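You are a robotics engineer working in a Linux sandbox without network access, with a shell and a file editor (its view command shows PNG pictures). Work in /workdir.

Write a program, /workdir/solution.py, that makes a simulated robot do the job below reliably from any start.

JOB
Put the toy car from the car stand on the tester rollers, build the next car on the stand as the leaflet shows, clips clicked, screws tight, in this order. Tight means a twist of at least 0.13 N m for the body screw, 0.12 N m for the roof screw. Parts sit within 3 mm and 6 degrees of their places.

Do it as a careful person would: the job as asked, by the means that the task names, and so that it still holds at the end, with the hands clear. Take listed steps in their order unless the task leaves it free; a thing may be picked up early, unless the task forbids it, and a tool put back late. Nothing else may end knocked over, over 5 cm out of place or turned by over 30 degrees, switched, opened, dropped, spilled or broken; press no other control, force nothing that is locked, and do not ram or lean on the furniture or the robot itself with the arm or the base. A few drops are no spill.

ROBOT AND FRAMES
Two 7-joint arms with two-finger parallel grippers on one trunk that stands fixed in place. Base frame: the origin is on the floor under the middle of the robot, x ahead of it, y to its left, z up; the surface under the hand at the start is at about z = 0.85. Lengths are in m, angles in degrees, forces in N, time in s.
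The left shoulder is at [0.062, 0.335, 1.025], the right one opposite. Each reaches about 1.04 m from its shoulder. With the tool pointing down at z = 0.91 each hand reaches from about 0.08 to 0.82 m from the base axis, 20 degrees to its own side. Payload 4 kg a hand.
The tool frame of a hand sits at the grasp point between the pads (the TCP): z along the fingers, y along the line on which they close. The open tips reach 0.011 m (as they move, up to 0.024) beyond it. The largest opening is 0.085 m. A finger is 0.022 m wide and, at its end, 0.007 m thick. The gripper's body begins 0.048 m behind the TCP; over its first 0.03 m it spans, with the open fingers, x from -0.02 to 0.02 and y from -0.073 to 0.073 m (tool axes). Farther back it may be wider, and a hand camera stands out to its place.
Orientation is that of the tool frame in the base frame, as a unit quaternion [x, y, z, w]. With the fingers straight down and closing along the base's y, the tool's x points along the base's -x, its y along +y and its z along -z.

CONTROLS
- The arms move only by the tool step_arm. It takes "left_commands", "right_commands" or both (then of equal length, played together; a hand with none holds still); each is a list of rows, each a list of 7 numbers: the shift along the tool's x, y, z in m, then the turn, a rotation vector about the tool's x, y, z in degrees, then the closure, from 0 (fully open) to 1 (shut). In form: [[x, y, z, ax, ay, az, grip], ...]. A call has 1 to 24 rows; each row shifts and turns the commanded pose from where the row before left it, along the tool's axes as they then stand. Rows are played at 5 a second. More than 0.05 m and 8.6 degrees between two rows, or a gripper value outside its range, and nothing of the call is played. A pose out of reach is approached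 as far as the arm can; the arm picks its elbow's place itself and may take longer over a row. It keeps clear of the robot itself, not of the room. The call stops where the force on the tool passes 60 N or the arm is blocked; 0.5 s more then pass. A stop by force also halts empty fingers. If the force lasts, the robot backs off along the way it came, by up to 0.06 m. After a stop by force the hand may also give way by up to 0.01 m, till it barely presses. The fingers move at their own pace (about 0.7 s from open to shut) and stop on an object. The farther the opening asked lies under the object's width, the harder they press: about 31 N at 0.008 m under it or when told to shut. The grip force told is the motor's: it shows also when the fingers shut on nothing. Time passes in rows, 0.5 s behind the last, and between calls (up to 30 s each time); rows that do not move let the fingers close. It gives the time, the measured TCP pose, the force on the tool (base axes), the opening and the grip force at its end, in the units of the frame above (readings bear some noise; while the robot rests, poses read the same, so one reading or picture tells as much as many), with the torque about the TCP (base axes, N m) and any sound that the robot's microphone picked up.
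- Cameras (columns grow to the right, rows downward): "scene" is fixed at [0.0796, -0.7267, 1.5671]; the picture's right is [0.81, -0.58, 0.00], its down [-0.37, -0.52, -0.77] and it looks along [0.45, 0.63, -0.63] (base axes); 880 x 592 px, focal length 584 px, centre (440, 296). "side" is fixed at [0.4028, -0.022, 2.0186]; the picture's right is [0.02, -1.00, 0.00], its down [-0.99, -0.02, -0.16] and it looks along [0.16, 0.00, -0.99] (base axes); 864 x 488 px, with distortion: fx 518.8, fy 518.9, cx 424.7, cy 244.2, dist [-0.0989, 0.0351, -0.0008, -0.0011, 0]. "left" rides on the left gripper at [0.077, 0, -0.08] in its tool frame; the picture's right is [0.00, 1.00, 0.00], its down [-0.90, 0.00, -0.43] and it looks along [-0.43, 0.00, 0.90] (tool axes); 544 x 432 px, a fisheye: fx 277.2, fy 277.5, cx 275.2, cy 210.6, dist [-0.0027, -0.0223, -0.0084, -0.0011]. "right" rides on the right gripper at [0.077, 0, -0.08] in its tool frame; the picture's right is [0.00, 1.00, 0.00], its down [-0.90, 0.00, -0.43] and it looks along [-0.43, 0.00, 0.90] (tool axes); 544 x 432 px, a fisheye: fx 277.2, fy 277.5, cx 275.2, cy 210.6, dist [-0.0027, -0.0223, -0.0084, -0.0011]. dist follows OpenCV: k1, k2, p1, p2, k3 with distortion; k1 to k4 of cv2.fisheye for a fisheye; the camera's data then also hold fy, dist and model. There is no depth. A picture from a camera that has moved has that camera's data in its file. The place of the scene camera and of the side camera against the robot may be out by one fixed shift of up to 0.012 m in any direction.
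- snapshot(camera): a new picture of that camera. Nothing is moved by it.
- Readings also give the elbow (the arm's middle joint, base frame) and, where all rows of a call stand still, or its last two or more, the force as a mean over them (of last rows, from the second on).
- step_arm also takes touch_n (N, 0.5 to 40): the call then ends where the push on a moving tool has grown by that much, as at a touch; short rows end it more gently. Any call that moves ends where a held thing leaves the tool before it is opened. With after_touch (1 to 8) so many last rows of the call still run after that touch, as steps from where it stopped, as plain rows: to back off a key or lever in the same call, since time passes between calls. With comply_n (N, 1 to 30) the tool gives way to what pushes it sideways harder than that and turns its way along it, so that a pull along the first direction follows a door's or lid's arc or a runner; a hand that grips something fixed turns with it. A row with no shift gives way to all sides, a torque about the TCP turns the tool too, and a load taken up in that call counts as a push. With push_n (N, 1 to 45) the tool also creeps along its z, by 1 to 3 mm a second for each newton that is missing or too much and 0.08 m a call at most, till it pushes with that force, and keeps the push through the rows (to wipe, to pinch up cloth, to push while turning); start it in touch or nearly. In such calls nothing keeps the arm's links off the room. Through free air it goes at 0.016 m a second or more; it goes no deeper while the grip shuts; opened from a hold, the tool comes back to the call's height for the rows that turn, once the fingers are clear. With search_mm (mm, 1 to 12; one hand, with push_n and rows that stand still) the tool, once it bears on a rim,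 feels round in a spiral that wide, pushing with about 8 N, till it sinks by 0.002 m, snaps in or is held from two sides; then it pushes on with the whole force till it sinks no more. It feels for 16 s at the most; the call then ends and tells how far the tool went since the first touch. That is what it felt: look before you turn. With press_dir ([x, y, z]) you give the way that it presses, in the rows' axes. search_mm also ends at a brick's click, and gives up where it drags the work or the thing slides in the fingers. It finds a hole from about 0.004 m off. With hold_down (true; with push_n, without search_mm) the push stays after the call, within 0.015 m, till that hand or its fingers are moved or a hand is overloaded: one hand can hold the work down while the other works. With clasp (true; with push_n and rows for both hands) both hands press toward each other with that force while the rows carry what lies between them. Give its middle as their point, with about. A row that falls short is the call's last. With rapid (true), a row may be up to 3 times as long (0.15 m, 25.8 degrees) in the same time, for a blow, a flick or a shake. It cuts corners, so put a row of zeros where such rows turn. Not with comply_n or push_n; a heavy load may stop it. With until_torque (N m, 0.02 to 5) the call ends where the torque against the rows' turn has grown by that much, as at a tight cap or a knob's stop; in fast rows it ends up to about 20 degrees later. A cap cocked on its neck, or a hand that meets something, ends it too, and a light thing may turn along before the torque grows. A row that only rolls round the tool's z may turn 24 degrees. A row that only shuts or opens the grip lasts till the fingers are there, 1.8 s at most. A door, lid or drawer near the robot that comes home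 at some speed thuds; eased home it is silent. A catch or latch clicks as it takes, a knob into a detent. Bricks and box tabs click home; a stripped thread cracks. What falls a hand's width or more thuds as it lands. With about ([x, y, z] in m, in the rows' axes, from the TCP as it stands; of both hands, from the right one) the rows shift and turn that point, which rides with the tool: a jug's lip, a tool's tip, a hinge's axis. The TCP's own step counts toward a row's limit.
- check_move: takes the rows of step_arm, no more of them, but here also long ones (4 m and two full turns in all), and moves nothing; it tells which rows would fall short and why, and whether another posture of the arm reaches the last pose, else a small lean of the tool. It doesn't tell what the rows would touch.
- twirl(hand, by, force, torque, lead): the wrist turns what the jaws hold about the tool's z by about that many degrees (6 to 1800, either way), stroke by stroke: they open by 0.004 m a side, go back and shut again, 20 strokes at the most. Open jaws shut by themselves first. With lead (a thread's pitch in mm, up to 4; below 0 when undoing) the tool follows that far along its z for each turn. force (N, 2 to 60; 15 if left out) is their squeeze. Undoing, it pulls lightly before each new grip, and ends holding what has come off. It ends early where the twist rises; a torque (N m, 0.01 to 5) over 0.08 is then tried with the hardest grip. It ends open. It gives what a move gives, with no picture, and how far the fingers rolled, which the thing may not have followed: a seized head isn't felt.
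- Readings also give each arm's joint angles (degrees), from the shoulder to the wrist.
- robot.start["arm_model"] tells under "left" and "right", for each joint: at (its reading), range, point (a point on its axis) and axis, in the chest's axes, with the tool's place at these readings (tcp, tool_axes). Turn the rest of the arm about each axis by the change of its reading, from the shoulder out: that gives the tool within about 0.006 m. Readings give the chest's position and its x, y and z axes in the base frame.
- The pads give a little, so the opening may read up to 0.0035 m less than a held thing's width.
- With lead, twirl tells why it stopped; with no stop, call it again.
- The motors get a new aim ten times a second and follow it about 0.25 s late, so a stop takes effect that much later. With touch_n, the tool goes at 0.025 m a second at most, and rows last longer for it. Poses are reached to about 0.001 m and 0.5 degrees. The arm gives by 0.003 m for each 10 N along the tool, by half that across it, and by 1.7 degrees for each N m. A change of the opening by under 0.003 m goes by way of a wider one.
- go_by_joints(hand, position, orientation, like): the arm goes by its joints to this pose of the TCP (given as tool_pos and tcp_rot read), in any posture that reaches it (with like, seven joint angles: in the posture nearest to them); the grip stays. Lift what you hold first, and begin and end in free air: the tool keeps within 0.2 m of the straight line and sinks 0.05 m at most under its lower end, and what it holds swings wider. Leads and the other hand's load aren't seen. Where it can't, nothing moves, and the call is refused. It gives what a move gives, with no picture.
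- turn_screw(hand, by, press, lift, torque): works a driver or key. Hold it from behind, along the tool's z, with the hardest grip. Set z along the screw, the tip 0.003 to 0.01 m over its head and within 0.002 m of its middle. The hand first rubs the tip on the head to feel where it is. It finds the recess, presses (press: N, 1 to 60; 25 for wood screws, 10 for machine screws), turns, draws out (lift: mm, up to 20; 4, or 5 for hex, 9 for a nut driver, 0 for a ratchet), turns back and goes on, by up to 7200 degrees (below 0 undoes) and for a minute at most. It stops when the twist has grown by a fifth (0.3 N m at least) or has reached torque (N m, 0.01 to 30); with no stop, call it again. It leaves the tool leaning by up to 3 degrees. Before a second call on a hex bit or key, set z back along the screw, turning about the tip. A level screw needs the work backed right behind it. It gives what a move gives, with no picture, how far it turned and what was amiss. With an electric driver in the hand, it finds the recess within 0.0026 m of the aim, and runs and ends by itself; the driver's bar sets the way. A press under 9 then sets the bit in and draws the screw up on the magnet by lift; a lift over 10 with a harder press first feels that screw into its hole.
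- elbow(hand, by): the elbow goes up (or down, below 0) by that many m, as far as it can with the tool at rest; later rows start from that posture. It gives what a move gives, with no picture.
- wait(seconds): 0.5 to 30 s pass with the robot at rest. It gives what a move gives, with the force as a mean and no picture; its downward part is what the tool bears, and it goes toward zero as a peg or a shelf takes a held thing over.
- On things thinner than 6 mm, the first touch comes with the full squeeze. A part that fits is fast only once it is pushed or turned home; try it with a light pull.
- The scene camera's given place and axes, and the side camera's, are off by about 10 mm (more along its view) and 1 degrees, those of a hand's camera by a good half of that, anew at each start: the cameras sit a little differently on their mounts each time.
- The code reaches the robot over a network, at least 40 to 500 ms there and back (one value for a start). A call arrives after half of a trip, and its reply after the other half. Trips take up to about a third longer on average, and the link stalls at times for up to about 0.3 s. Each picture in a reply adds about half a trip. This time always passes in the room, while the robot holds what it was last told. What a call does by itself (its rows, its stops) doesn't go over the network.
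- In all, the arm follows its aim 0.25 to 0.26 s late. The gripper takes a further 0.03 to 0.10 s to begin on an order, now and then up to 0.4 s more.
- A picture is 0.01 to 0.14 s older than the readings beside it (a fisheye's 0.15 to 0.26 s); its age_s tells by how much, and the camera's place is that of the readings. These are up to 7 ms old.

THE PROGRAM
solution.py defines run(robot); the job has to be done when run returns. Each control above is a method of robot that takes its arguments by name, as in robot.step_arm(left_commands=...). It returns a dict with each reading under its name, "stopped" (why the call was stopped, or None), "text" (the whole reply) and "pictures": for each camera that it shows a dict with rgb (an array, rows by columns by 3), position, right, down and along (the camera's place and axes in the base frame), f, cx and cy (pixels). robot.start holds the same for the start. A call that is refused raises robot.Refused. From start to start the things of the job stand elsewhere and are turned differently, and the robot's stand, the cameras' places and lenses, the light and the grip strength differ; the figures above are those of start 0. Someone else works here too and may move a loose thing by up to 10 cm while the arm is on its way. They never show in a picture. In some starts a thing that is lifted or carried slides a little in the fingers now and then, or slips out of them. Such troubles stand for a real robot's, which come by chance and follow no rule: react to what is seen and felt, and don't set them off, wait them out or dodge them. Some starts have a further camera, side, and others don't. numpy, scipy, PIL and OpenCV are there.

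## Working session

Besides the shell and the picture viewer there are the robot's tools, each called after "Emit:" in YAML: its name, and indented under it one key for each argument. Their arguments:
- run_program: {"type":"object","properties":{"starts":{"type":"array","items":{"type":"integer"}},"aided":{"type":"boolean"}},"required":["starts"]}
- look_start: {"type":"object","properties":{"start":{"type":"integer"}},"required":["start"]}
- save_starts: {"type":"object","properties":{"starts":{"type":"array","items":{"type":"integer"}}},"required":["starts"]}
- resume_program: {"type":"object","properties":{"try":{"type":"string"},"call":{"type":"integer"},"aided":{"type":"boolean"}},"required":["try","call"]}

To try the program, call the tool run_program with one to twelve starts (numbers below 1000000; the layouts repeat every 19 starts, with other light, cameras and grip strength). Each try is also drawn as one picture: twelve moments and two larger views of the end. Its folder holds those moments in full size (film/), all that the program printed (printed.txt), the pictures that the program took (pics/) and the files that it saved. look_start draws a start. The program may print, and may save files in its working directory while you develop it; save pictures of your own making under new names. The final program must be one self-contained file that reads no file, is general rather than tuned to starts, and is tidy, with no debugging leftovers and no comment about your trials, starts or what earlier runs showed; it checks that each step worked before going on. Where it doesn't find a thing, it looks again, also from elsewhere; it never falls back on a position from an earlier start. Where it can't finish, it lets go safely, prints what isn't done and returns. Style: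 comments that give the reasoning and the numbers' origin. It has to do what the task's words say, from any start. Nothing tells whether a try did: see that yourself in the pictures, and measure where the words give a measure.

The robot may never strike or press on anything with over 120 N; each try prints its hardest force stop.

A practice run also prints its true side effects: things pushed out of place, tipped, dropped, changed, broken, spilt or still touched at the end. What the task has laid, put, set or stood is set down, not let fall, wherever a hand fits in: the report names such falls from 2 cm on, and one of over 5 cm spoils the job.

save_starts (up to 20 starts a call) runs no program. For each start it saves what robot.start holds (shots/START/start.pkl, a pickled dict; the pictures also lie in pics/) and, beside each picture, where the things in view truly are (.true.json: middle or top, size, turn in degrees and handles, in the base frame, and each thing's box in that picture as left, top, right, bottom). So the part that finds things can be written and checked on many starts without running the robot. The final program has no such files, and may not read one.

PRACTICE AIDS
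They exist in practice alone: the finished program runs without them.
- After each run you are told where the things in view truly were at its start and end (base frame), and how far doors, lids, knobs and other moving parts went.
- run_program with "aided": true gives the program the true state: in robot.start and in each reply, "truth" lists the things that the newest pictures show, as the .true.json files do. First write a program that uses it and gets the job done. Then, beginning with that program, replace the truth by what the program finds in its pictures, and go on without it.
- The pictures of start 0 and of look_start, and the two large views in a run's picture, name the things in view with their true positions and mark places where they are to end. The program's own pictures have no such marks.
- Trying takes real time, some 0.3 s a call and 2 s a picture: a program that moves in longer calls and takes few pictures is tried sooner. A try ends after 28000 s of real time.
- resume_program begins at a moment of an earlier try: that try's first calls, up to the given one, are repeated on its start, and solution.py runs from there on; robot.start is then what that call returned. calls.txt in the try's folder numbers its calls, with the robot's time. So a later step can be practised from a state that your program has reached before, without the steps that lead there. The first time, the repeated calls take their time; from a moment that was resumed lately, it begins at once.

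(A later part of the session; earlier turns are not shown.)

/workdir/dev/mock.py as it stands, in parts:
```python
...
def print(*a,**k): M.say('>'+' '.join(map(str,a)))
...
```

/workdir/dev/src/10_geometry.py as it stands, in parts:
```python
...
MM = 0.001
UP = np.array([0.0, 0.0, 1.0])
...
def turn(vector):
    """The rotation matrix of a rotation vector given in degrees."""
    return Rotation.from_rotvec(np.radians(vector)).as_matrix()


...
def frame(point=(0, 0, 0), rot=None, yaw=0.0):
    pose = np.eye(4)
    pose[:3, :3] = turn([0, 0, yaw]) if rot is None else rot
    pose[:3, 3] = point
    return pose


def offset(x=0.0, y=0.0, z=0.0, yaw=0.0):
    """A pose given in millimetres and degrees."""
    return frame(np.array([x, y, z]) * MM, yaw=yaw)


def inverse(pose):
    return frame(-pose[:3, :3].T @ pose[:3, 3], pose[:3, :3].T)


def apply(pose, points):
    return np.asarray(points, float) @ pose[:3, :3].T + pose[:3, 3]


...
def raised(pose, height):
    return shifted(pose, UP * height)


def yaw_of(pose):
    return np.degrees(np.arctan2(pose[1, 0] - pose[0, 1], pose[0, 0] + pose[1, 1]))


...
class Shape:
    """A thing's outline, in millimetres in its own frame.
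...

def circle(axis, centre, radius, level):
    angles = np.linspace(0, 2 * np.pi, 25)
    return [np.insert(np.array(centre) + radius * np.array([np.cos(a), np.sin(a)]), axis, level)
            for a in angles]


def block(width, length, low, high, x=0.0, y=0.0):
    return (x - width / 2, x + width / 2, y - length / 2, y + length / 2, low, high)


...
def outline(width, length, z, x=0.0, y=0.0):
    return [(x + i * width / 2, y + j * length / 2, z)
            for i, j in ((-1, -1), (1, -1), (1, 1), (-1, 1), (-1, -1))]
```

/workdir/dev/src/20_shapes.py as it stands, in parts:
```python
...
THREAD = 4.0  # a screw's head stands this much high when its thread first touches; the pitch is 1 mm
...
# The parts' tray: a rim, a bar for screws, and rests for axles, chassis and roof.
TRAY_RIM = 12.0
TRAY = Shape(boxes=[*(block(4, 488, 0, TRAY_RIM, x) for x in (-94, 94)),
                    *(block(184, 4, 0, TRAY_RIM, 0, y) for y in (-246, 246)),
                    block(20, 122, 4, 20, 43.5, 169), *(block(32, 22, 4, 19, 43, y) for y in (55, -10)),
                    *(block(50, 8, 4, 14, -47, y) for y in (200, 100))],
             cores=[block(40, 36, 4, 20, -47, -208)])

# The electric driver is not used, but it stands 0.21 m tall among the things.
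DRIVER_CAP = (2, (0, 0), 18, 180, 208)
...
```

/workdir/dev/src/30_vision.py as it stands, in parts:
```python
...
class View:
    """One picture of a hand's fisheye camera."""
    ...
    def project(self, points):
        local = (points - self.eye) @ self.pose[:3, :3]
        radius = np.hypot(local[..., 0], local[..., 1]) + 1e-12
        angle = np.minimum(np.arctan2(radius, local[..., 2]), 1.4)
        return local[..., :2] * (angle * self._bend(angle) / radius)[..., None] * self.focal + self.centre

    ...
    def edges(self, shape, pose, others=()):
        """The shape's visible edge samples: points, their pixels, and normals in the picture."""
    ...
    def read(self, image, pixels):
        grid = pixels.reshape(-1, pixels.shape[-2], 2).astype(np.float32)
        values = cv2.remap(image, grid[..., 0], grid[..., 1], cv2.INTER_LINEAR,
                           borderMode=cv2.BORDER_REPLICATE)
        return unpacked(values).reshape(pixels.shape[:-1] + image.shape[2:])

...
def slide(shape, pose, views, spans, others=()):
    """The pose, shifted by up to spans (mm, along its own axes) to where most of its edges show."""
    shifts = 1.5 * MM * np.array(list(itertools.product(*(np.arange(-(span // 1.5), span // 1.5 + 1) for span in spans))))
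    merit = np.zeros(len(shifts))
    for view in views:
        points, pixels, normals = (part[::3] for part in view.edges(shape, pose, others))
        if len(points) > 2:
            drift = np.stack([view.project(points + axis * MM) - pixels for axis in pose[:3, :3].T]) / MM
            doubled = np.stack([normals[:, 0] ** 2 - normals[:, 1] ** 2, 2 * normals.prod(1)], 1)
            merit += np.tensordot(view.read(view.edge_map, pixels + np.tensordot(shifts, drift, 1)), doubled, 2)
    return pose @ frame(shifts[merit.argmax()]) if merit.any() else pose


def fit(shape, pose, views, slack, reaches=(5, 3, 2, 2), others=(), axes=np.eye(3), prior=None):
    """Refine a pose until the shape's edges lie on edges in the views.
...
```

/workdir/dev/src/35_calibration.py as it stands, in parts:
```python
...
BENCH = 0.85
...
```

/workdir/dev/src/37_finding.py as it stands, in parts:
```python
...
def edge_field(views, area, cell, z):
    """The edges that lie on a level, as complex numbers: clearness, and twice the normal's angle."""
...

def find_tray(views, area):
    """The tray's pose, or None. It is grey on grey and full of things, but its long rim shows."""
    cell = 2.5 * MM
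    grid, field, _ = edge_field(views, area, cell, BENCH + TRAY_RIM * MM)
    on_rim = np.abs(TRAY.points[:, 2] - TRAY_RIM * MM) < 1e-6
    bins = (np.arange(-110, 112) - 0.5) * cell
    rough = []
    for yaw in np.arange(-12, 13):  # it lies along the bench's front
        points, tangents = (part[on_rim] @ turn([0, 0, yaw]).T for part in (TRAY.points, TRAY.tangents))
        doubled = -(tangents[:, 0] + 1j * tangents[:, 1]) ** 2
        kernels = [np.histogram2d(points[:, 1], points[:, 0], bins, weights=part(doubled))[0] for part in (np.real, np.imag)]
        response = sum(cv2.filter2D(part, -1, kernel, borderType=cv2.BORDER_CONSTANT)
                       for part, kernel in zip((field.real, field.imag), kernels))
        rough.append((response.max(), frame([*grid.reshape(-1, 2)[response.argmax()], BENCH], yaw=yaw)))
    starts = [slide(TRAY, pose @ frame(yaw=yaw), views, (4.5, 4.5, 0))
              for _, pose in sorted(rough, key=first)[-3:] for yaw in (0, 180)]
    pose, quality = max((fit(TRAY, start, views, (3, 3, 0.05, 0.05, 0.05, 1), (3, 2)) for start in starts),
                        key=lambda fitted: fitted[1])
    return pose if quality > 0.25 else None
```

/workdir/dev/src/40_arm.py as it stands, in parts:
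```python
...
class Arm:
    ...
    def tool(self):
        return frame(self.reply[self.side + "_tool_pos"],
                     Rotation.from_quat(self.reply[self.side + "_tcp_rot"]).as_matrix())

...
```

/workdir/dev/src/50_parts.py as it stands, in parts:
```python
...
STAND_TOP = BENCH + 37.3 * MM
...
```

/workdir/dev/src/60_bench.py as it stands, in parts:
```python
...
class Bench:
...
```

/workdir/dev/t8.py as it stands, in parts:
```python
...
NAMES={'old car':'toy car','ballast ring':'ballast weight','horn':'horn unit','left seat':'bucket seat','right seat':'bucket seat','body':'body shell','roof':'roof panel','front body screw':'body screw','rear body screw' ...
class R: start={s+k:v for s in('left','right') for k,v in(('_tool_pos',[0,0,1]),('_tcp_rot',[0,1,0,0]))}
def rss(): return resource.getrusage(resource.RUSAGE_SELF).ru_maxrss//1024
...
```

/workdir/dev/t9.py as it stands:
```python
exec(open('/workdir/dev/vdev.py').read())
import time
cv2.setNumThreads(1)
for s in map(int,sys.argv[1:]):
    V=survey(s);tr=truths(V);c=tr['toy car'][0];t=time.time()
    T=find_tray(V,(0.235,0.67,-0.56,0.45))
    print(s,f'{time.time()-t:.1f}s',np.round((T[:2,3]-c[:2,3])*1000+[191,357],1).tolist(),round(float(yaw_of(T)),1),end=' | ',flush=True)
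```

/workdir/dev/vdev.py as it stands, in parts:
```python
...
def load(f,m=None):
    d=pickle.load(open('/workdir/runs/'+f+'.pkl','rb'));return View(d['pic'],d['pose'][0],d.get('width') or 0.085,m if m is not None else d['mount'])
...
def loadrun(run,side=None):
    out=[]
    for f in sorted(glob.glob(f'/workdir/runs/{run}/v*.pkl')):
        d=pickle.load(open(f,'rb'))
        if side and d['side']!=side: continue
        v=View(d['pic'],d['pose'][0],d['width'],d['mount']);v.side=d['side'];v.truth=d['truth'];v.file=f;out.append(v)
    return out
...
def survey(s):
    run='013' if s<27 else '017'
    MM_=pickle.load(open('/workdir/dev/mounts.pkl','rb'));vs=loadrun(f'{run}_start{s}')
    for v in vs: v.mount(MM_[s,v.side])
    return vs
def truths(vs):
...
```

```bash
cd /workdir; python3 - <<'E'
p='/workdir/dev/src/37_finding.py';s=open(p).read()
a=s.index('    starts = [slide(TRAY')
s=s[:a]+'''    # The fixtures tell its ends apart; the rim's two edges leave it a choice of some millimetres.
    starts = [pose @ offset(x, yaw=yaw) for _, pose in sorted(rough, key=first)[-3:] for x in (-2, 2) for yaw in (0, 180)]
    fits = [fit(TRAY, start, views[::2], (3, 3, 0.05, 0.05, 0.05, 1), (4, 3, 2)) for start in starts]
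    pose, quality = max(fits, key=lambda fitted: fitted[1])
    return pose if quality > 0.25 else None
'''
open(p,'w').write(s)
E
(python3 dev/t9.py 19 20 21 22 23 24 25 26 27 > /tmp/a.txt &  python3 dev/t9.py 28 29 30 31 32 33 34 35 36 37 > /tmp/b.txt; wait); cat /tmp/a.txt /tmp/b.txt
```

```text
19 5.3s [-1.6, -0.1] -0.9 | 20 5.0s [-1.1, 0.1] -0.8 | 21 5.3s [1.5, -0.1] 0.1 | 22 5.0s [0.1, -0.2] -0.0 | 23 5.4s [1.5, 0.7] 0.1 | 24 5.4s [1.5, -0.5] -0.0 | 25 4.7s [0.2, -0.1] -0.1 | 26 4.8s [1.9, 0.1] -0.0 | 27 5.6s [0.4, -0.5] -0.3 | 28 6.5s [0.8, 0.7] -0.3 | 29 6.6s [0.6, -0.5] -0.2 | 30 6.5s [0.4, -0.1] -0.2 | 31 6.8s [0.6, 0.2] -0.3 | 32 6.1s [0.8, -0.1] -0.2 | 33 5.7s [0.4, -0.0] -0.3 | 34 6.7s [-1.3, -0.3] -0.8 | 35 5.6s [0.2, -0.2] -0.2 | 36 6.4s [1.2, 0.1] 0.0 | 37 7.1s [0.8, 0.1] -0.2 | 
```

```bash
cd /workdir; python3 - <<'E'
exec(open('/workdir/dev/vdev.py').read())
D=[]
for s in (19,20,27,34):
    V=survey(s);c=truths(V)['toy car'][0];D.append((V,frame([c[0,3]-.191,c[1,3]-.357,.85])))
def merit(line):
    S=Shape(marks=[line]);tot=0;n=0
    for V,T in D:
        for v in V:
            p,px,nr=v.edges(S,T)
            if len(p)<3: continue
            tot+=(v.read(v.edge_map,px)*np.stack([nr[:,0]**2-nr[:,1]**2,2*nr.prod(1)],1)).sum();n+=len(p)
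    return tot/max(n,1)
for name,mk,rng in (('x+',lambda a,z:[(a,-100,z),(a,230,z)],np.arange(88,101)),('x-',lambda a,z:[(-a,-230,z),(-a,230,z)],np.arange(88,101)),('y+',lambda a,z:[(-80,a,z),(80,a,z)],np.arange(240,253)),('y-',lambda a,z:[(-80,-a,z),(80,-a,z)],np.arange(240,253))):
    print(name,'  ',' '.join(f'{a:3d}' for a in rng))
    for z in (0,4,8,10,12,14):
        print(f'  z{z:2d}',' '.join(f'{merit(mk(a,z))*100:3.0f}' for a in rng))
E
```

```text
x+     88  89  90  91  92  93  94  95  96  97  98  99 100
  z 0   9  14  20  26  32  36  39  42  46  50  56  60  61
  z 4   7  14  23  33  41  47  49  49  51  56  60  63  61
  z 8  16  23  30  35  38  42  52  60  62  61  62  60  54
  z10  20  25  29  31  34  47  60  64  64  63  58  52  47
  z12  22  26  30  32  39  54  63  61  62  59  52  44  40
  z14  25  29  32  37  44  54  59  57  54  49  44  40  37
x-     88  89  90  91  92  93  94  95  96  97  98  99 100
  z 0  11  14  19  25  33  43  52  57  63  67  65  59  61
  z 4  10  14  23  37  52  63  67  68  66  64  63  65  69
  z 8  22  32  44  55  61  62  58  56  67  76  76  75  73
  z10  31  41  51  57  58  55  52  63  77  79  76  72  64
  z12  38  45  51  55  55  55  60  72  78  73  66  60  53
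  z14  42  47  51  56  59  62  66  70  70  62  53  49  49
y+    240 241 242 243 244 245 246 247 248 249 250 251 252
  z 0   5  10  17  25  32  39  45  49  56  59  57  53  51
  z 4  10  16  23  33  44  51  54  56  57  56  59  61  58
  z 8  20  28  37  43  47  48  47  54  64  67  68  67  60
  z10  27  34  40  43  44  43  49  63  69  69  67  61  51
  z12  32  36  39  41  43  47  56  67  67  64  60  49  38
  z14  34  37  39  43  48  52  58  64  61  53  45  34  29
y-    240 241 242 243 244 245 246 247 248 249 250 251 252
  z 0   9  10  14  19  24  30  35  38  42  45  45  44  46
  z 4  17  18  22  28  35  42  45  47  48  48  50  57  65
  z 8  28  30  35  42  48  48  44  49  64  71  73  76  77
  z10  34  37  43  47  48  46  50  68  79  80  79  77  71
  z12  41  45  49  50  49  54  68  82  84  80  76  67  55
  z14  48  51  52  55  60  69  78  84  80  69  59  47  37
```

```bash
cd /workdir; python3 - <<'E'
p='/workdir/dev/src/20_shapes.py';s=open(p).read()
a=s.index('TRAY_RIM = 12.0');b=s.index('# The electric driver is not used')
s=s[:a]+'''TRAY_RIM = 12.0
TRAY = Shape(boxes=[block(20, 122, 4, 20, 44, 169), *(block(32, 22, 4, 19, 43.5, y) for y in (55, -10)),
                    *(block(50, 8, 4, 14, -46.5, y) for y in (200, 100))],
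             marks=[outline(191, 495, TRAY_RIM)],
             cores=[*(block(4.5, 496, 0, TRAY_RIM, x) for x in (-93.7, 93.7)),
                    *(block(192, 4.5, 0, TRAY_RIM, 0, y) for y in (-245.7, 245.7)), block(40, 36, 4, 20, -46.5, -208)])

'''+s[b:]
s=s.replace('marks=[outline(191, 495, TRAY_RIM)]','marks=[TRAY_OUTLINE]').replace('TRAY_RIM = 12.0\n','TRAY_RIM = 12.0\nTRAY_OUTLINE = outline(191, 495, TRAY_RIM)\n')
open(p,'w').write(s)
p='/workdir/dev/src/37_finding.py';s=open(p).read()
a=s.index('def find_tray')
s=s[:a]+'''def find_tray(views, area):
    """The tray's pose, or None. It is grey on grey and full of things, but its long rim shows."""
    cell, rim = 2.5 * MM, Shape(marks=[TRAY_OUTLINE])
    grid, field, _ = edge_field(views, area, cell, BENCH + TRAY_RIM * MM)
    bins = (np.arange(-110, 112) - 0.5) * cell
    rough = []
    for yaw in np.arange(-12, 13):  # it lies along the bench's front
        points, tangents = (part @ turn([0, 0, yaw]).T for part in (rim.points, rim.tangents))
        doubled = -(tangents[:, 0] + 1j * tangents[:, 1]) ** 2
        kernels = [np.histogram2d(points[:, 1], points[:, 0], bins, weights=part(doubled))[0] for part in (np.real, np.imag)]
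        response = sum(cv2.filter2D(part, -1, kernel, borderType=cv2.BORDER_CONSTANT)
                       for part, kernel in zip((field.real, field.imag), kernels))
        rough.append((response.max(), frame([*grid.reshape(-1, 2)[response.argmax()], BENCH], yaw=yaw)))
    # Its fixtures tell its ends apart.
    fits = [fit(TRAY, pose @ frame(yaw=yaw), views, (3, 3, 0.05, 0.05, 0.05, 1), (5, 3, 2))
            for _, pose in sorted(rough, key=first)[-3:] for yaw in (0, 180)]
    pose, quality = max(fits, key=lambda fitted: fitted[1])
    return pose if quality > 0.25 else None
'''
open(p,'w').write(s)
E
(python3 dev/t9.py 19 20 21 22 23 24 25 26 27 > /tmp/a.txt &  python3 dev/t9.py 28 29 30 31 32 33 34 35 36 37 > /tmp/b.txt; wait); cat /tmp/a.txt /tmp/b.txt
```

```text
19 2.9s [-0.0, -0.3] -0.2 | 20 3.4s [0.0, -0.2] -0.2 | 21 3.1s [-0.1, 0.1] -0.2 | 22 3.8s [-0.2, -0.4] -0.2 | 23 3.6s [-0.5, 0.1] -0.3 | 24 2.9s [0.6, -0.3] -0.0 | 25 2.9s [-0.2, -0.5] -0.2 | 26 2.9s [0.3, 0.1] -0.2 | 27 3.5s [-0.2, -0.2] -0.1 | 28 3.4s [0.2, 0.1] -0.2 | 29 3.5s [0.0, -0.1] -0.2 | 30 3.6s [-0.5, -0.0] -0.3 | 31 3.5s [0.0, 0.1] -0.2 | 32 4.0s [0.2, -0.2] -0.1 | 33 4.2s [-0.2, -0.0] -0.2 | 34 3.8s [-0.2, -0.0] -0.2 | 35 3.8s [-0.5, -0.0] -0.2 | 36 4.2s [-0.5, 0.2] -0.3 | 37 4.0s [-0.3, 0.1] -0.3 | 
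```

```bash
cd /workdir; cat > dev/t10.py <<'E'
exec(open('/workdir/dev/vdev.py').read())
class R: start={s+k:v for s in('left','right') for k,v in(('_tool_pos',[0,0,1]),('_tcp_rot',[0,1,0,0]))}
B=Bench(R);P={p.name:p for p in B.parts}
def sag(shape,pose,view,most):
    drops=np.arange(-1.5,most,0.5)*MM
    points,pixels,normals=view.edges(shape,pose)
    doubled=np.stack([normals[:,0]**2-normals[:,1]**2,2*normals.prod(1)],1)
    m=np.array([(view.read(view.edge_map,view.project(points-UP*d)[None])[0]*doubled).sum()/len(points) for d in drops])
    return drops,m
for run in sys.argv[1:]:
  for f in sorted(glob.glob(f'/workdir/runs/{run}/v*.pkl')):
    d=pickle.load(open(f,'rb'))
    if not(d['load'] and 'insert' in d['by']): continue
    v=View(d['pic'],d['pose'][0],d['width'],d['mount']);p=P[d['load']];o=''
    for syn in (0,3,6):
        dr,m=sag(p.shape,raised(v.tool@d['hold'],syn*MM),v,10)
        o+=f' | {dr[m.argmax()]/MM-syn:4.1f} {m.max():.2f}/{m[1:6].max():.2f}'
    print(run[-2:],p.name[:12].ljust(12),o)
E
python3 dev/t10.py 019_start42 019_start44 019_start47
```

```text
42 old car       | -1.5 0.59/0.59 | -2.5 0.59/0.59 | -2.5 0.59/0.53
42 old car       | -1.5 0.53/0.53 | -3.0 0.55/0.55 | -2.5 0.46/0.42
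42 chassis       |  1.0 0.43/0.43 |  1.0 0.43/0.27 |  1.0 0.43/0.18
42 motor axle    |  2.5 0.63/0.60 |  2.0 0.63/0.38 |  2.5 0.64/0.25
42 front axle    | -1.0 0.57/0.57 | -1.0 0.59/0.55 | -1.0 0.59/0.39
42 horn          | -1.5 0.41/0.40 | -2.5 0.43/0.43 | -2.5 0.44/0.37
42 ballast ring  |  0.0 0.66/0.66 |  0.0 0.69/0.28 |  0.0 0.69/0.20
42 left seat     | -1.5 0.55/0.51 | -2.5 0.54/0.54 | -2.5 0.54/0.45
42 right seat    | -1.0 0.52/0.52 | -1.5 0.54/0.53 | -1.5 0.53/0.46
42 dashboard     |  5.0 0.40/0.16 |  5.0 0.40/0.13 |  3.5 0.34/0.10
42 body          |  0.5 0.62/0.62 |  0.5 0.62/0.55 |  0.5 0.62/0.41
42 front body s  | -1.0 0.47/0.47 | -1.5 0.49/0.49 | -1.5 0.54/0.38
42 rear body sc  | -0.5 0.44/0.44 | -0.5 0.41/0.32 | -0.5 0.45/0.24
42 roof          | -1.0 0.69/0.69 | -1.0 0.69/0.69 | -1.0 0.69/0.55
42 roof screw    |  0.0 0.38/0.38 | -0.5 0.34/0.24 | -0.5 0.37/0.15
44 old car       |  0.0 0.60/0.60 |  0.0 0.60/0.58 |  0.0 0.61/0.46
44 chassis       |  0.0 0.40/0.40 |  0.0 0.41/0.32 |  0.0 0.40/0.20
44 motor axle    | -1.0 0.63/0.63 | -1.0 0.62/0.61 | -1.0 0.62/0.44
44 front axle    | -1.5 0.61/0.61 | -1.5 0.61/0.59 | -1.5 0.61/0.44
44 horn          | -0.5 0.46/0.46 | -1.0 0.49/0.36 | -1.0 0.50/0.10
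47 old car       | -1.5 0.55/0.52 | -3.5 0.59/0.59 | -3.5 0.60/0.55
47 chassis       |  0.0 0.43/0.43 |  0.0 0.42/0.31 |  0.0 0.42/0.21
47 motor axle    | -1.0 0.64/0.64 | -1.0 0.64/0.61 | -1.0 0.64/0.47
47 front axle    | -0.5 0.60/0.60 | -0.5 0.60/0.58 | -0.5 0.58/0.36
47 horn          | -1.0 0.37/0.37 | -1.0 0.38/0.33 | -1.0 0.38/0.09
47 ballast ring  |  0.0 0.69/0.69 |  0.0 0.71/0.26 |  0.0 0.72/0.15
47 left seat     | -1.5 0.59/0.53 | -2.5 0.63/0.63 | -2.5 0.61/0.48
47 right seat    | -1.5 0.40/0.36 | -3.0 0.46/0.46 | -3.0 0.45/0.38
```

```bash
cd /workdir; python3 - <<'E'
p='/workdir/dev/src/10_geometry.py';s=open(p).read()
s=s.replace('''def circle(axis, centre, radius, level):''','''class Group:
    """Shapes that move as one, for fitting. members: (shape, its pose in the group's frame)."""

    def __init__(self, members):
        self.members = members
        self.middle = apply(members[0][1], members[0][0].middle)

    def edges(self, eye):
        points, tangents = [], []
        for shape, pose in self.members:
            own = shape.edges(apply(inverse(pose), eye))
            points.append(apply(pose, own[0]))
            tangents.append(own[1] @ pose[:3, :3].T)
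        return np.vstack(points), np.vstack(tangents)

    def hides(self, eye, points):
        return np.any([shape.hides(apply(inverse(pose), eye), apply(inverse(pose), points))
                       for shape, pose in self.members], 0)


def circle(axis, centre, radius, level):''')
open(p,'w').write(s)
p='/workdir/dev/src/30_vision.py';s=open(p).read()
s=s.replace('''        points, pixels, normals = (part[::3] for part in view.edges(shape, pose, others))
''','''        samples = view.edges(shape, pose, others)
        points, pixels, normals = (part[::3 if len(shifts) > 100 else 1] for part in samples)
''')
open(p,'w').write(s)
E
cat > dev/t11.py <<'E'
exec(open('/workdir/dev/vdev.py').read())
class R: start={s+k:v for s in('left','right') for k,v in(('_tool_pos',[0,0,1]),('_tcp_rot',[0,1,0,0]))}
B=Bench(R);P={p.name:p for p in B.parts};np.set_printoptions(precision=1)
E1=[];E2=[];rng=np.random.default_rng(0)
for run in sys.argv[1:]:
  for f in sorted(glob.glob(f'/workdir/runs/{run}/v*.pkl')):
    d=pickle.load(open(f,'rb'))
    if not({'insert','tighten'}&set(d['by'])) or not d['state']['chassis'][1]: continue
    t=d['truth'];t=t['things'] if isinstance(t,dict) else t
    c=[x for x in t if x['name']=='chassis']
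    if not c: c=[dict(x,centre=np.array(x['centre'])-turn([0,0,x['yaw']])@[0,.0005,0]) for x in t if x['name']=='body shell']
    G=frame([*c[0]['centre'][:2],STAND_TOP],yaw=c[0]['yaw'])
    v=View(d['pic'],d['pose'][0],d['width'],d['mount'])
    fixed=[p for p in B.parts[1:] if d['state'][p.name][1]]
    rel={'chassis':np.eye(4)}
    for p in B.parts[2:]: rel[p.name]=rel[p.base.name]@p.place
    for p in B.parts[2:]:
        if p.sweep and not('insert' in d['by'] and 0): rel[p.name]=raised(rel[p.name],-THREAD*MM)
    grp=Group([(p.shape,rel[p.name]) for p in fixed])
    others=[(P[d['load']].shape,v.tool@d['hold'])] if d['load'] else []
    nxt=[p for p in B.parts[1:] if p not in fixed]
    if not d['load'] and 'insert' in d['by']: 
        p=nxt[0];others.append((p.shape,G@raised(rel[p.name],THREAD*MM*(p.sweep>0))))
    base=P['roof'] if P['roof'] in fixed else P['body'] if P['body'] in fixed else P['chassis']
    S=G@offset(*rng.normal(0,.7,2),0,rng.normal(0,.5))
    T1,q1=fit(base.shape,S@rel[base.name],[v],(2,2,.1,.05,.05,1.5),(4,3,2,2),others+[(p.shape,G@rel[p.name]) for p in fixed if p is not base]);e1=inverse(G)@T1@inverse(rel[base.name])
    T2,q2=fit(grp,S,[v],(2,2,.1,.05,.05,1.5),(4,3,2,2),others);e2=inverse(G)@T2
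    S=G@offset(1.5,-4.5,0,2)
    T3,q3=fit(grp,slide(grp,S,[v],(3,6,0),others),[v],(2,2,.1,.05,.05,1.5),(4,3,2,2),others);e3=inverse(G)@T3
    T4,q4=fit(grp,S,[v],(2,2,.1,.05,.05,1.5),(4,3,2,2),others)
    E1.append([*e1[:2,3]*1000,yaw_of(e1)]);E2.append([*e2[:2,3]*1000,yaw_of(e2)])
    print(run[-2:],len(fixed),'L' if d['load'] else ' ',*(f'{e[:2,3]*1000} {yaw_of(e):.1f} q{q:.2f} |' for e,q in((e1,q1),(e2,q2),(e3,q3))),f'{q4:.2f}')
for E in(E1,E2): print(np.mean(E,0).round(2).tolist(),np.std(E,0).round(2).tolist())
E
python3 dev/t11.py 019_start42 019_start44 019_start47
```

```text
42 1 L [ 0.6 -0.5] -0.5 q0.53 | [ 0.6 -0.5] -0.5 q0.53 | [ 0.6 -0.5] -0.4 q0.53 | 0.40
42 1   [-0.3 -0.6] 0.3 q0.56 | [-0.3 -0.6] 0.3 q0.56 | [-0.3 -0.6] 0.3 q0.56 | 0.43
42 2 L [0.  0.1] 0.2 q0.51 | [0.1 0.1] 0.2 q0.50 | [0.1 0.1] 0.2 q0.51 | 0.30
42 2   [ 0.6 -0.4] -0.4 q0.57 | [ 0.6 -0.4] -0.4 q0.55 | [ 1.1 -0.4] -0.2 q0.51 | 0.40
42 3 L [ 0.2 -0.5] -0.5 q0.58 | [ 0.3 -0.7] -0.5 q0.55 | [ 0.3 -0.8] -0.1 q0.53 | 0.21
42 3   [0.2 0.5] 0.3 q0.50 | [0.  0.5] 0.6 q0.55 | [0.  0.5] 0.6 q0.55 | 0.28
42 4 L [ 0.3 -0.7] 0.1 q0.57 | [ 0.2 -0.2] 0.1 q0.58 | [ 0.2 -0.2] 0.1 q0.58 | 0.24
42 4   [ 0.2 -1.2] 0.3 q0.56 | [0.2 0.1] 0.2 q0.59 | [0.2 0.1] 0.2 q0.59 | 0.25
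42 5 L [0.1 0.9] 0.2 q0.54 | [0.2 0.4] 0.7 q0.56 | [0.1 0.4] 0.9 q0.56 | 0.30
42 5   [0.6 0.1] -0.2 q0.53 | [ 0.2 -0.3] -0.0 q0.56 | [ 0.2 -0.3] 0.0 q0.56 | 0.26
42 6 L [0.2 0.3] -0.2 q0.50 | [ 0.2 -0.4] -0.4 q0.55 | [ 0.2 -0.4] -0.2 q0.55 | 0.29
42 6   [-0.2  0.2] -0.0 q0.52 | [-0.2 -0.5] 0.3 q0.57 | [-0.2 -0.5] 0.4 q0.57 | 0.32
42 7 L [-0.3 -0.6] 0.2 q0.61 | [-0.3  0.1] 0.2 q0.58 | [-0.3 -0. ] 0.3 q0.58 | 0.42
42 7   [-0.2 -0.5] 0.3 q0.67 | [-0.2 -0.9] 0.2 q0.63 | [-0.2 -0.9] 0.2 q0.63 | 0.43
42 8 L [0.9 0.5] 0.1 q0.00 | [0.9 0.5] 0.1 q0.00 | [ 1.5 -4.5] 2.0 q0.00 | 0.00
42 8   [-0.2  1. ] 1.0 q0.00 | [-0.5 -1.6] 1.0 q0.76 | [ 0.2 -1.5] 1.7 q0.74 | 0.52
42 9 L [ 0.7 -0.7] 0.1 q0.52 | [0.8 1.1] -0.3 q0.37 | [ 0.8 -1. ] 0.2 q0.53 | 0.36
42 9   [ 1.2 -1. ] -0.1 q0.59 | [-1.1 -0.9] 0.0 q0.41 | [ 1.2 -0.8] 0.0 q0.53 | 0.34
42 10   [ 0.5 -0.2] -0.0 q0.58 | [ 0.4 -0.4] -0.7 q0.59 | [ 0.4 -0.4] -0.7 q0.59 | 0.37
42 10 L [0.3 1.9] -0.4 q0.65 | [-0.3 -1.2] -1.9 q0.44 | [0.9 2.4] 2.0 q0.40 | 0.43
42 10   [-0.3 -0.3] 0.8 q0.55 | [-1.6 -0. ] 0.5 q0.47 | [-0.4 -0. ] 1.7 q0.45 | 0.41
42 11   [ 0.4 -0.3] -0.3 q0.55 | [-0.  -0.1] -0.2 q0.57 | [ 0.1 -0.1] -0.1 q0.58 | 0.28
42 11 L [1.1 1.7] 0.8 q0.74 | [0.4 1.3] 0.4 q0.46 | [3.3 0. ] 2.5 q0.56 | 0.30
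42 11   [-0.8  1.2] 0.5 q0.66 | [-0.7  0.7] -0.6 q0.40 | [ 0.3 -1.2] 0.4 q0.59 | 0.34
42 12 L [ 0.7 -0.2] 0.5 q0.66 | [ 0.3 -0.8] 0.0 q0.64 | [-0.7 -0.7] 2.3 q0.49 | 0.37
42 12   [ 0.8 -0.1] 0.7 q0.73 | [ 0.3 -0.4] 0.1 q0.63 | [-0.3 -0.3] 1.6 q0.49 | 0.39
42 13   [ 0.8 -0.1] -0.2 q0.70 | [0.6 0. ] -0.6 q0.63 | [0.6 0. ] -0.5 q0.64 | 0.28
44 1 L [-0.2 -0.6] 0.2 q0.58 | [-0.2 -0.6] 0.2 q0.58 | [-0.2 -0.6] 0.2 q0.58 | 0.44
44 1   [-0.1  0. ] 0.3 q0.57 | [-0.1  0. ] 0.3 q0.57 | [-0.1 -0. ] 0.3 q0.57 | 0.46
44 2 L [-0.  -0.3] 0.3 q0.55 | [ 0.  -0.3] 0.2 q0.54 | [ 1.2 -0.4] 1.1 q0.44 | 0.33
44 2   [-0.  -0.1] 0.3 q0.55 | [ 0.  -0.2] 0.2 q0.55 | [ 0.1 -0.2] 0.2 q0.54 | 0.34
44 3 L [-0.1  0.1] 0.1 q0.52 | [-0.  -0.5] 0.1 q0.53 | [-0.  -0.5] 0.1 q0.53 | 0.39
44 3   [-0.2 -0.1] 0.1 q0.61 | [-0.2 -0.5] 0.0 q0.59 | [-0.2 -0.5] 0.1 q0.59 | 0.46
47 1 L [-0.5 -0.5] -0.1 q0.56 | [-0.5 -0.5] -0.1 q0.56 | [-0.5 -0.9] -0.1 q0.56 | 0.38
47 1   [ 0.1 -0.5] 0.1 q0.58 | [ 0.1 -0.5] 0.1 q0.58 | [ 0.1 -0.5] 0.1 q0.58 | 0.49
47 2 L [ 0.3 -0.3] 0.0 q0.54 | [ 0.3 -0.4] 0.0 q0.51 | [ 0.4 -0.4] -0.1 q0.51 | 0.32
47 2   [-0.7 -0.3] 0.1 q0.57 | [-0.7 -0.3] 0.0 q0.55 | [-0.6 -0.3] 0.0 q0.55 | 0.34
47 3 L [-0.6 -0. ] -0.1 q0.57 | [-0.5  0. ] -0.2 q0.56 | [0.2 0. ] 0.6 q0.48 | 0.32
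47 3   [-0.4 -0.4] 0.4 q0.58 | [-0.4 -0.1] 0.3 q0.57 | [-0.4 -0.1] 0.3 q0.57 | 0.33
47 4 L [-0.3  0.4] 0.1 q0.61 | [-0.3  0.2] 0.2 q0.57 | [-0.4  0.2] 0.3 q0.57 | 0.25
47 4   [0.5 0. ] -0.5 q0.63 | [0.5 0. ] -0.4 q0.60 | [0.5 0. ] -0.4 q0.60 | 0.27
47 5 L [-0.2 -0.5] 0.3 q0.53 | [-0.  -0.5] 0.4 q0.53 | [ 0.  -0.5] 0.6 q0.52 | 0.27
47 5   [-0.  -0.5] -0.1 q0.61 | [ 0.1 -0.4] 0.1 q0.57 | [ 0.1 -0.5] 0.1 q0.56 | 0.29
47 6 L [ 0.2 -0.5] -0.2 q0.56 | [ 0.1 -0.4] -0.2 q0.56 | [ 0.1 -0.4] -0.1 q0.56 | 0.31
47 6   [-0.7 -0. ] -0.6 q0.57 | [-0.7 -0.4] -0.3 q0.57 | [-0.9 -0.5] -0.1 q0.56 | 0.30
[0.11, -0.08, 0.1] [0.48, 0.63, 0.36]
[-0.03, -0.23, -0.0] [0.48, 0.53, 0.45]
```

```bash
cd /workdir; sed -i "s/    grp=Group(\[(p.shape,rel\[p.name\]) for p in fixed\])/    if len(fixed)<9: continue\n    grp=Group([(p.shape,rel[p.name]) for p in fixed[8:]]);ims=globals().setdefault('IMS',[])/" dev/t11.py; sed -i "s/    E1.append/    ims.append(draw(v,[(s,T2@T) for s,T in grp.members],size=520,others=others));E1.append/" dev/t11.py; echo "sheet(IMS[:9],3)" >> dev/t11.py; python3 dev/t11.py 019_start42
```

```text
42 9 L [ 0.7 -1.2] 0.0 q0.59 | [ 0.7 -1.2] 0.0 q0.59 | [ 0.8 -1.2] 0.1 q0.59 | 0.39
42 9   [ 1.2 -1. ] -0.1 q0.59 | [ 1.2 -1. ] -0.1 q0.59 | [ 1.3 -1. ] 0.1 q0.58 | 0.35
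42 10   [ 0.6 -0. ] 0.1 q0.57 | [ 0.3 -0.3] -0.7 q0.62 | [ 0.3 -0.3] -0.6 q0.63 | 0.35
42 10 L [0.3 1.9] -0.3 q0.65 | [0.3 1.9] -0.3 q0.65 | [2.9 1.8] 1.2 q0.60 | 0.46
42 10   [-0.5 -0.4] 0.2 q0.54 | [-0.5 -0.4] 0.2 q0.54 | [-0.1 -0.2] 1.5 q0.51 | 0.28
42 11   [ 0.4 -0.3] -0.3 q0.55 | [-0.  -0.3] -0.2 q0.73 | [ 0.1 -0.3] -0.1 q0.73 | 0.73
42 11 L [0.3 1.6] 0.9 q0.75 | [-0.2  1.2] -0.2 q0.57 | [4.2 0.2] 3.4 q0.67 | 0.29
42 11   [0.3 1.2] 0.5 q0.66 | [ 0.1 -1.2] 0.3 q0.58 | [0.5 1.2] 0.9 q0.56 | 0.31
42 12 L [ 0.6 -0.2] 0.2 q0.65 | [ 0.2 -0.8] 0.2 q0.66 | [ 0.2 -0.8] 0.3 q0.66 | 0.29
42 12   [ 0.7 -0.1] 0.7 q0.72 | [ 0.3 -0.4] 0.2 q0.69 | [ 0.3 -0.4] 0.3 q0.69 | 0.34
42 13   [ 0.8 -0.2] -0.2 q0.69 | [0.6 0.1] -0.6 q0.68 | [0.6 0.1] -0.4 q0.68 | 0.31
[0.48, 0.12, 0.14] [0.41, 0.97, 0.38]
[0.27, -0.22, -0.1] [0.43, 0.93, 0.32]
```

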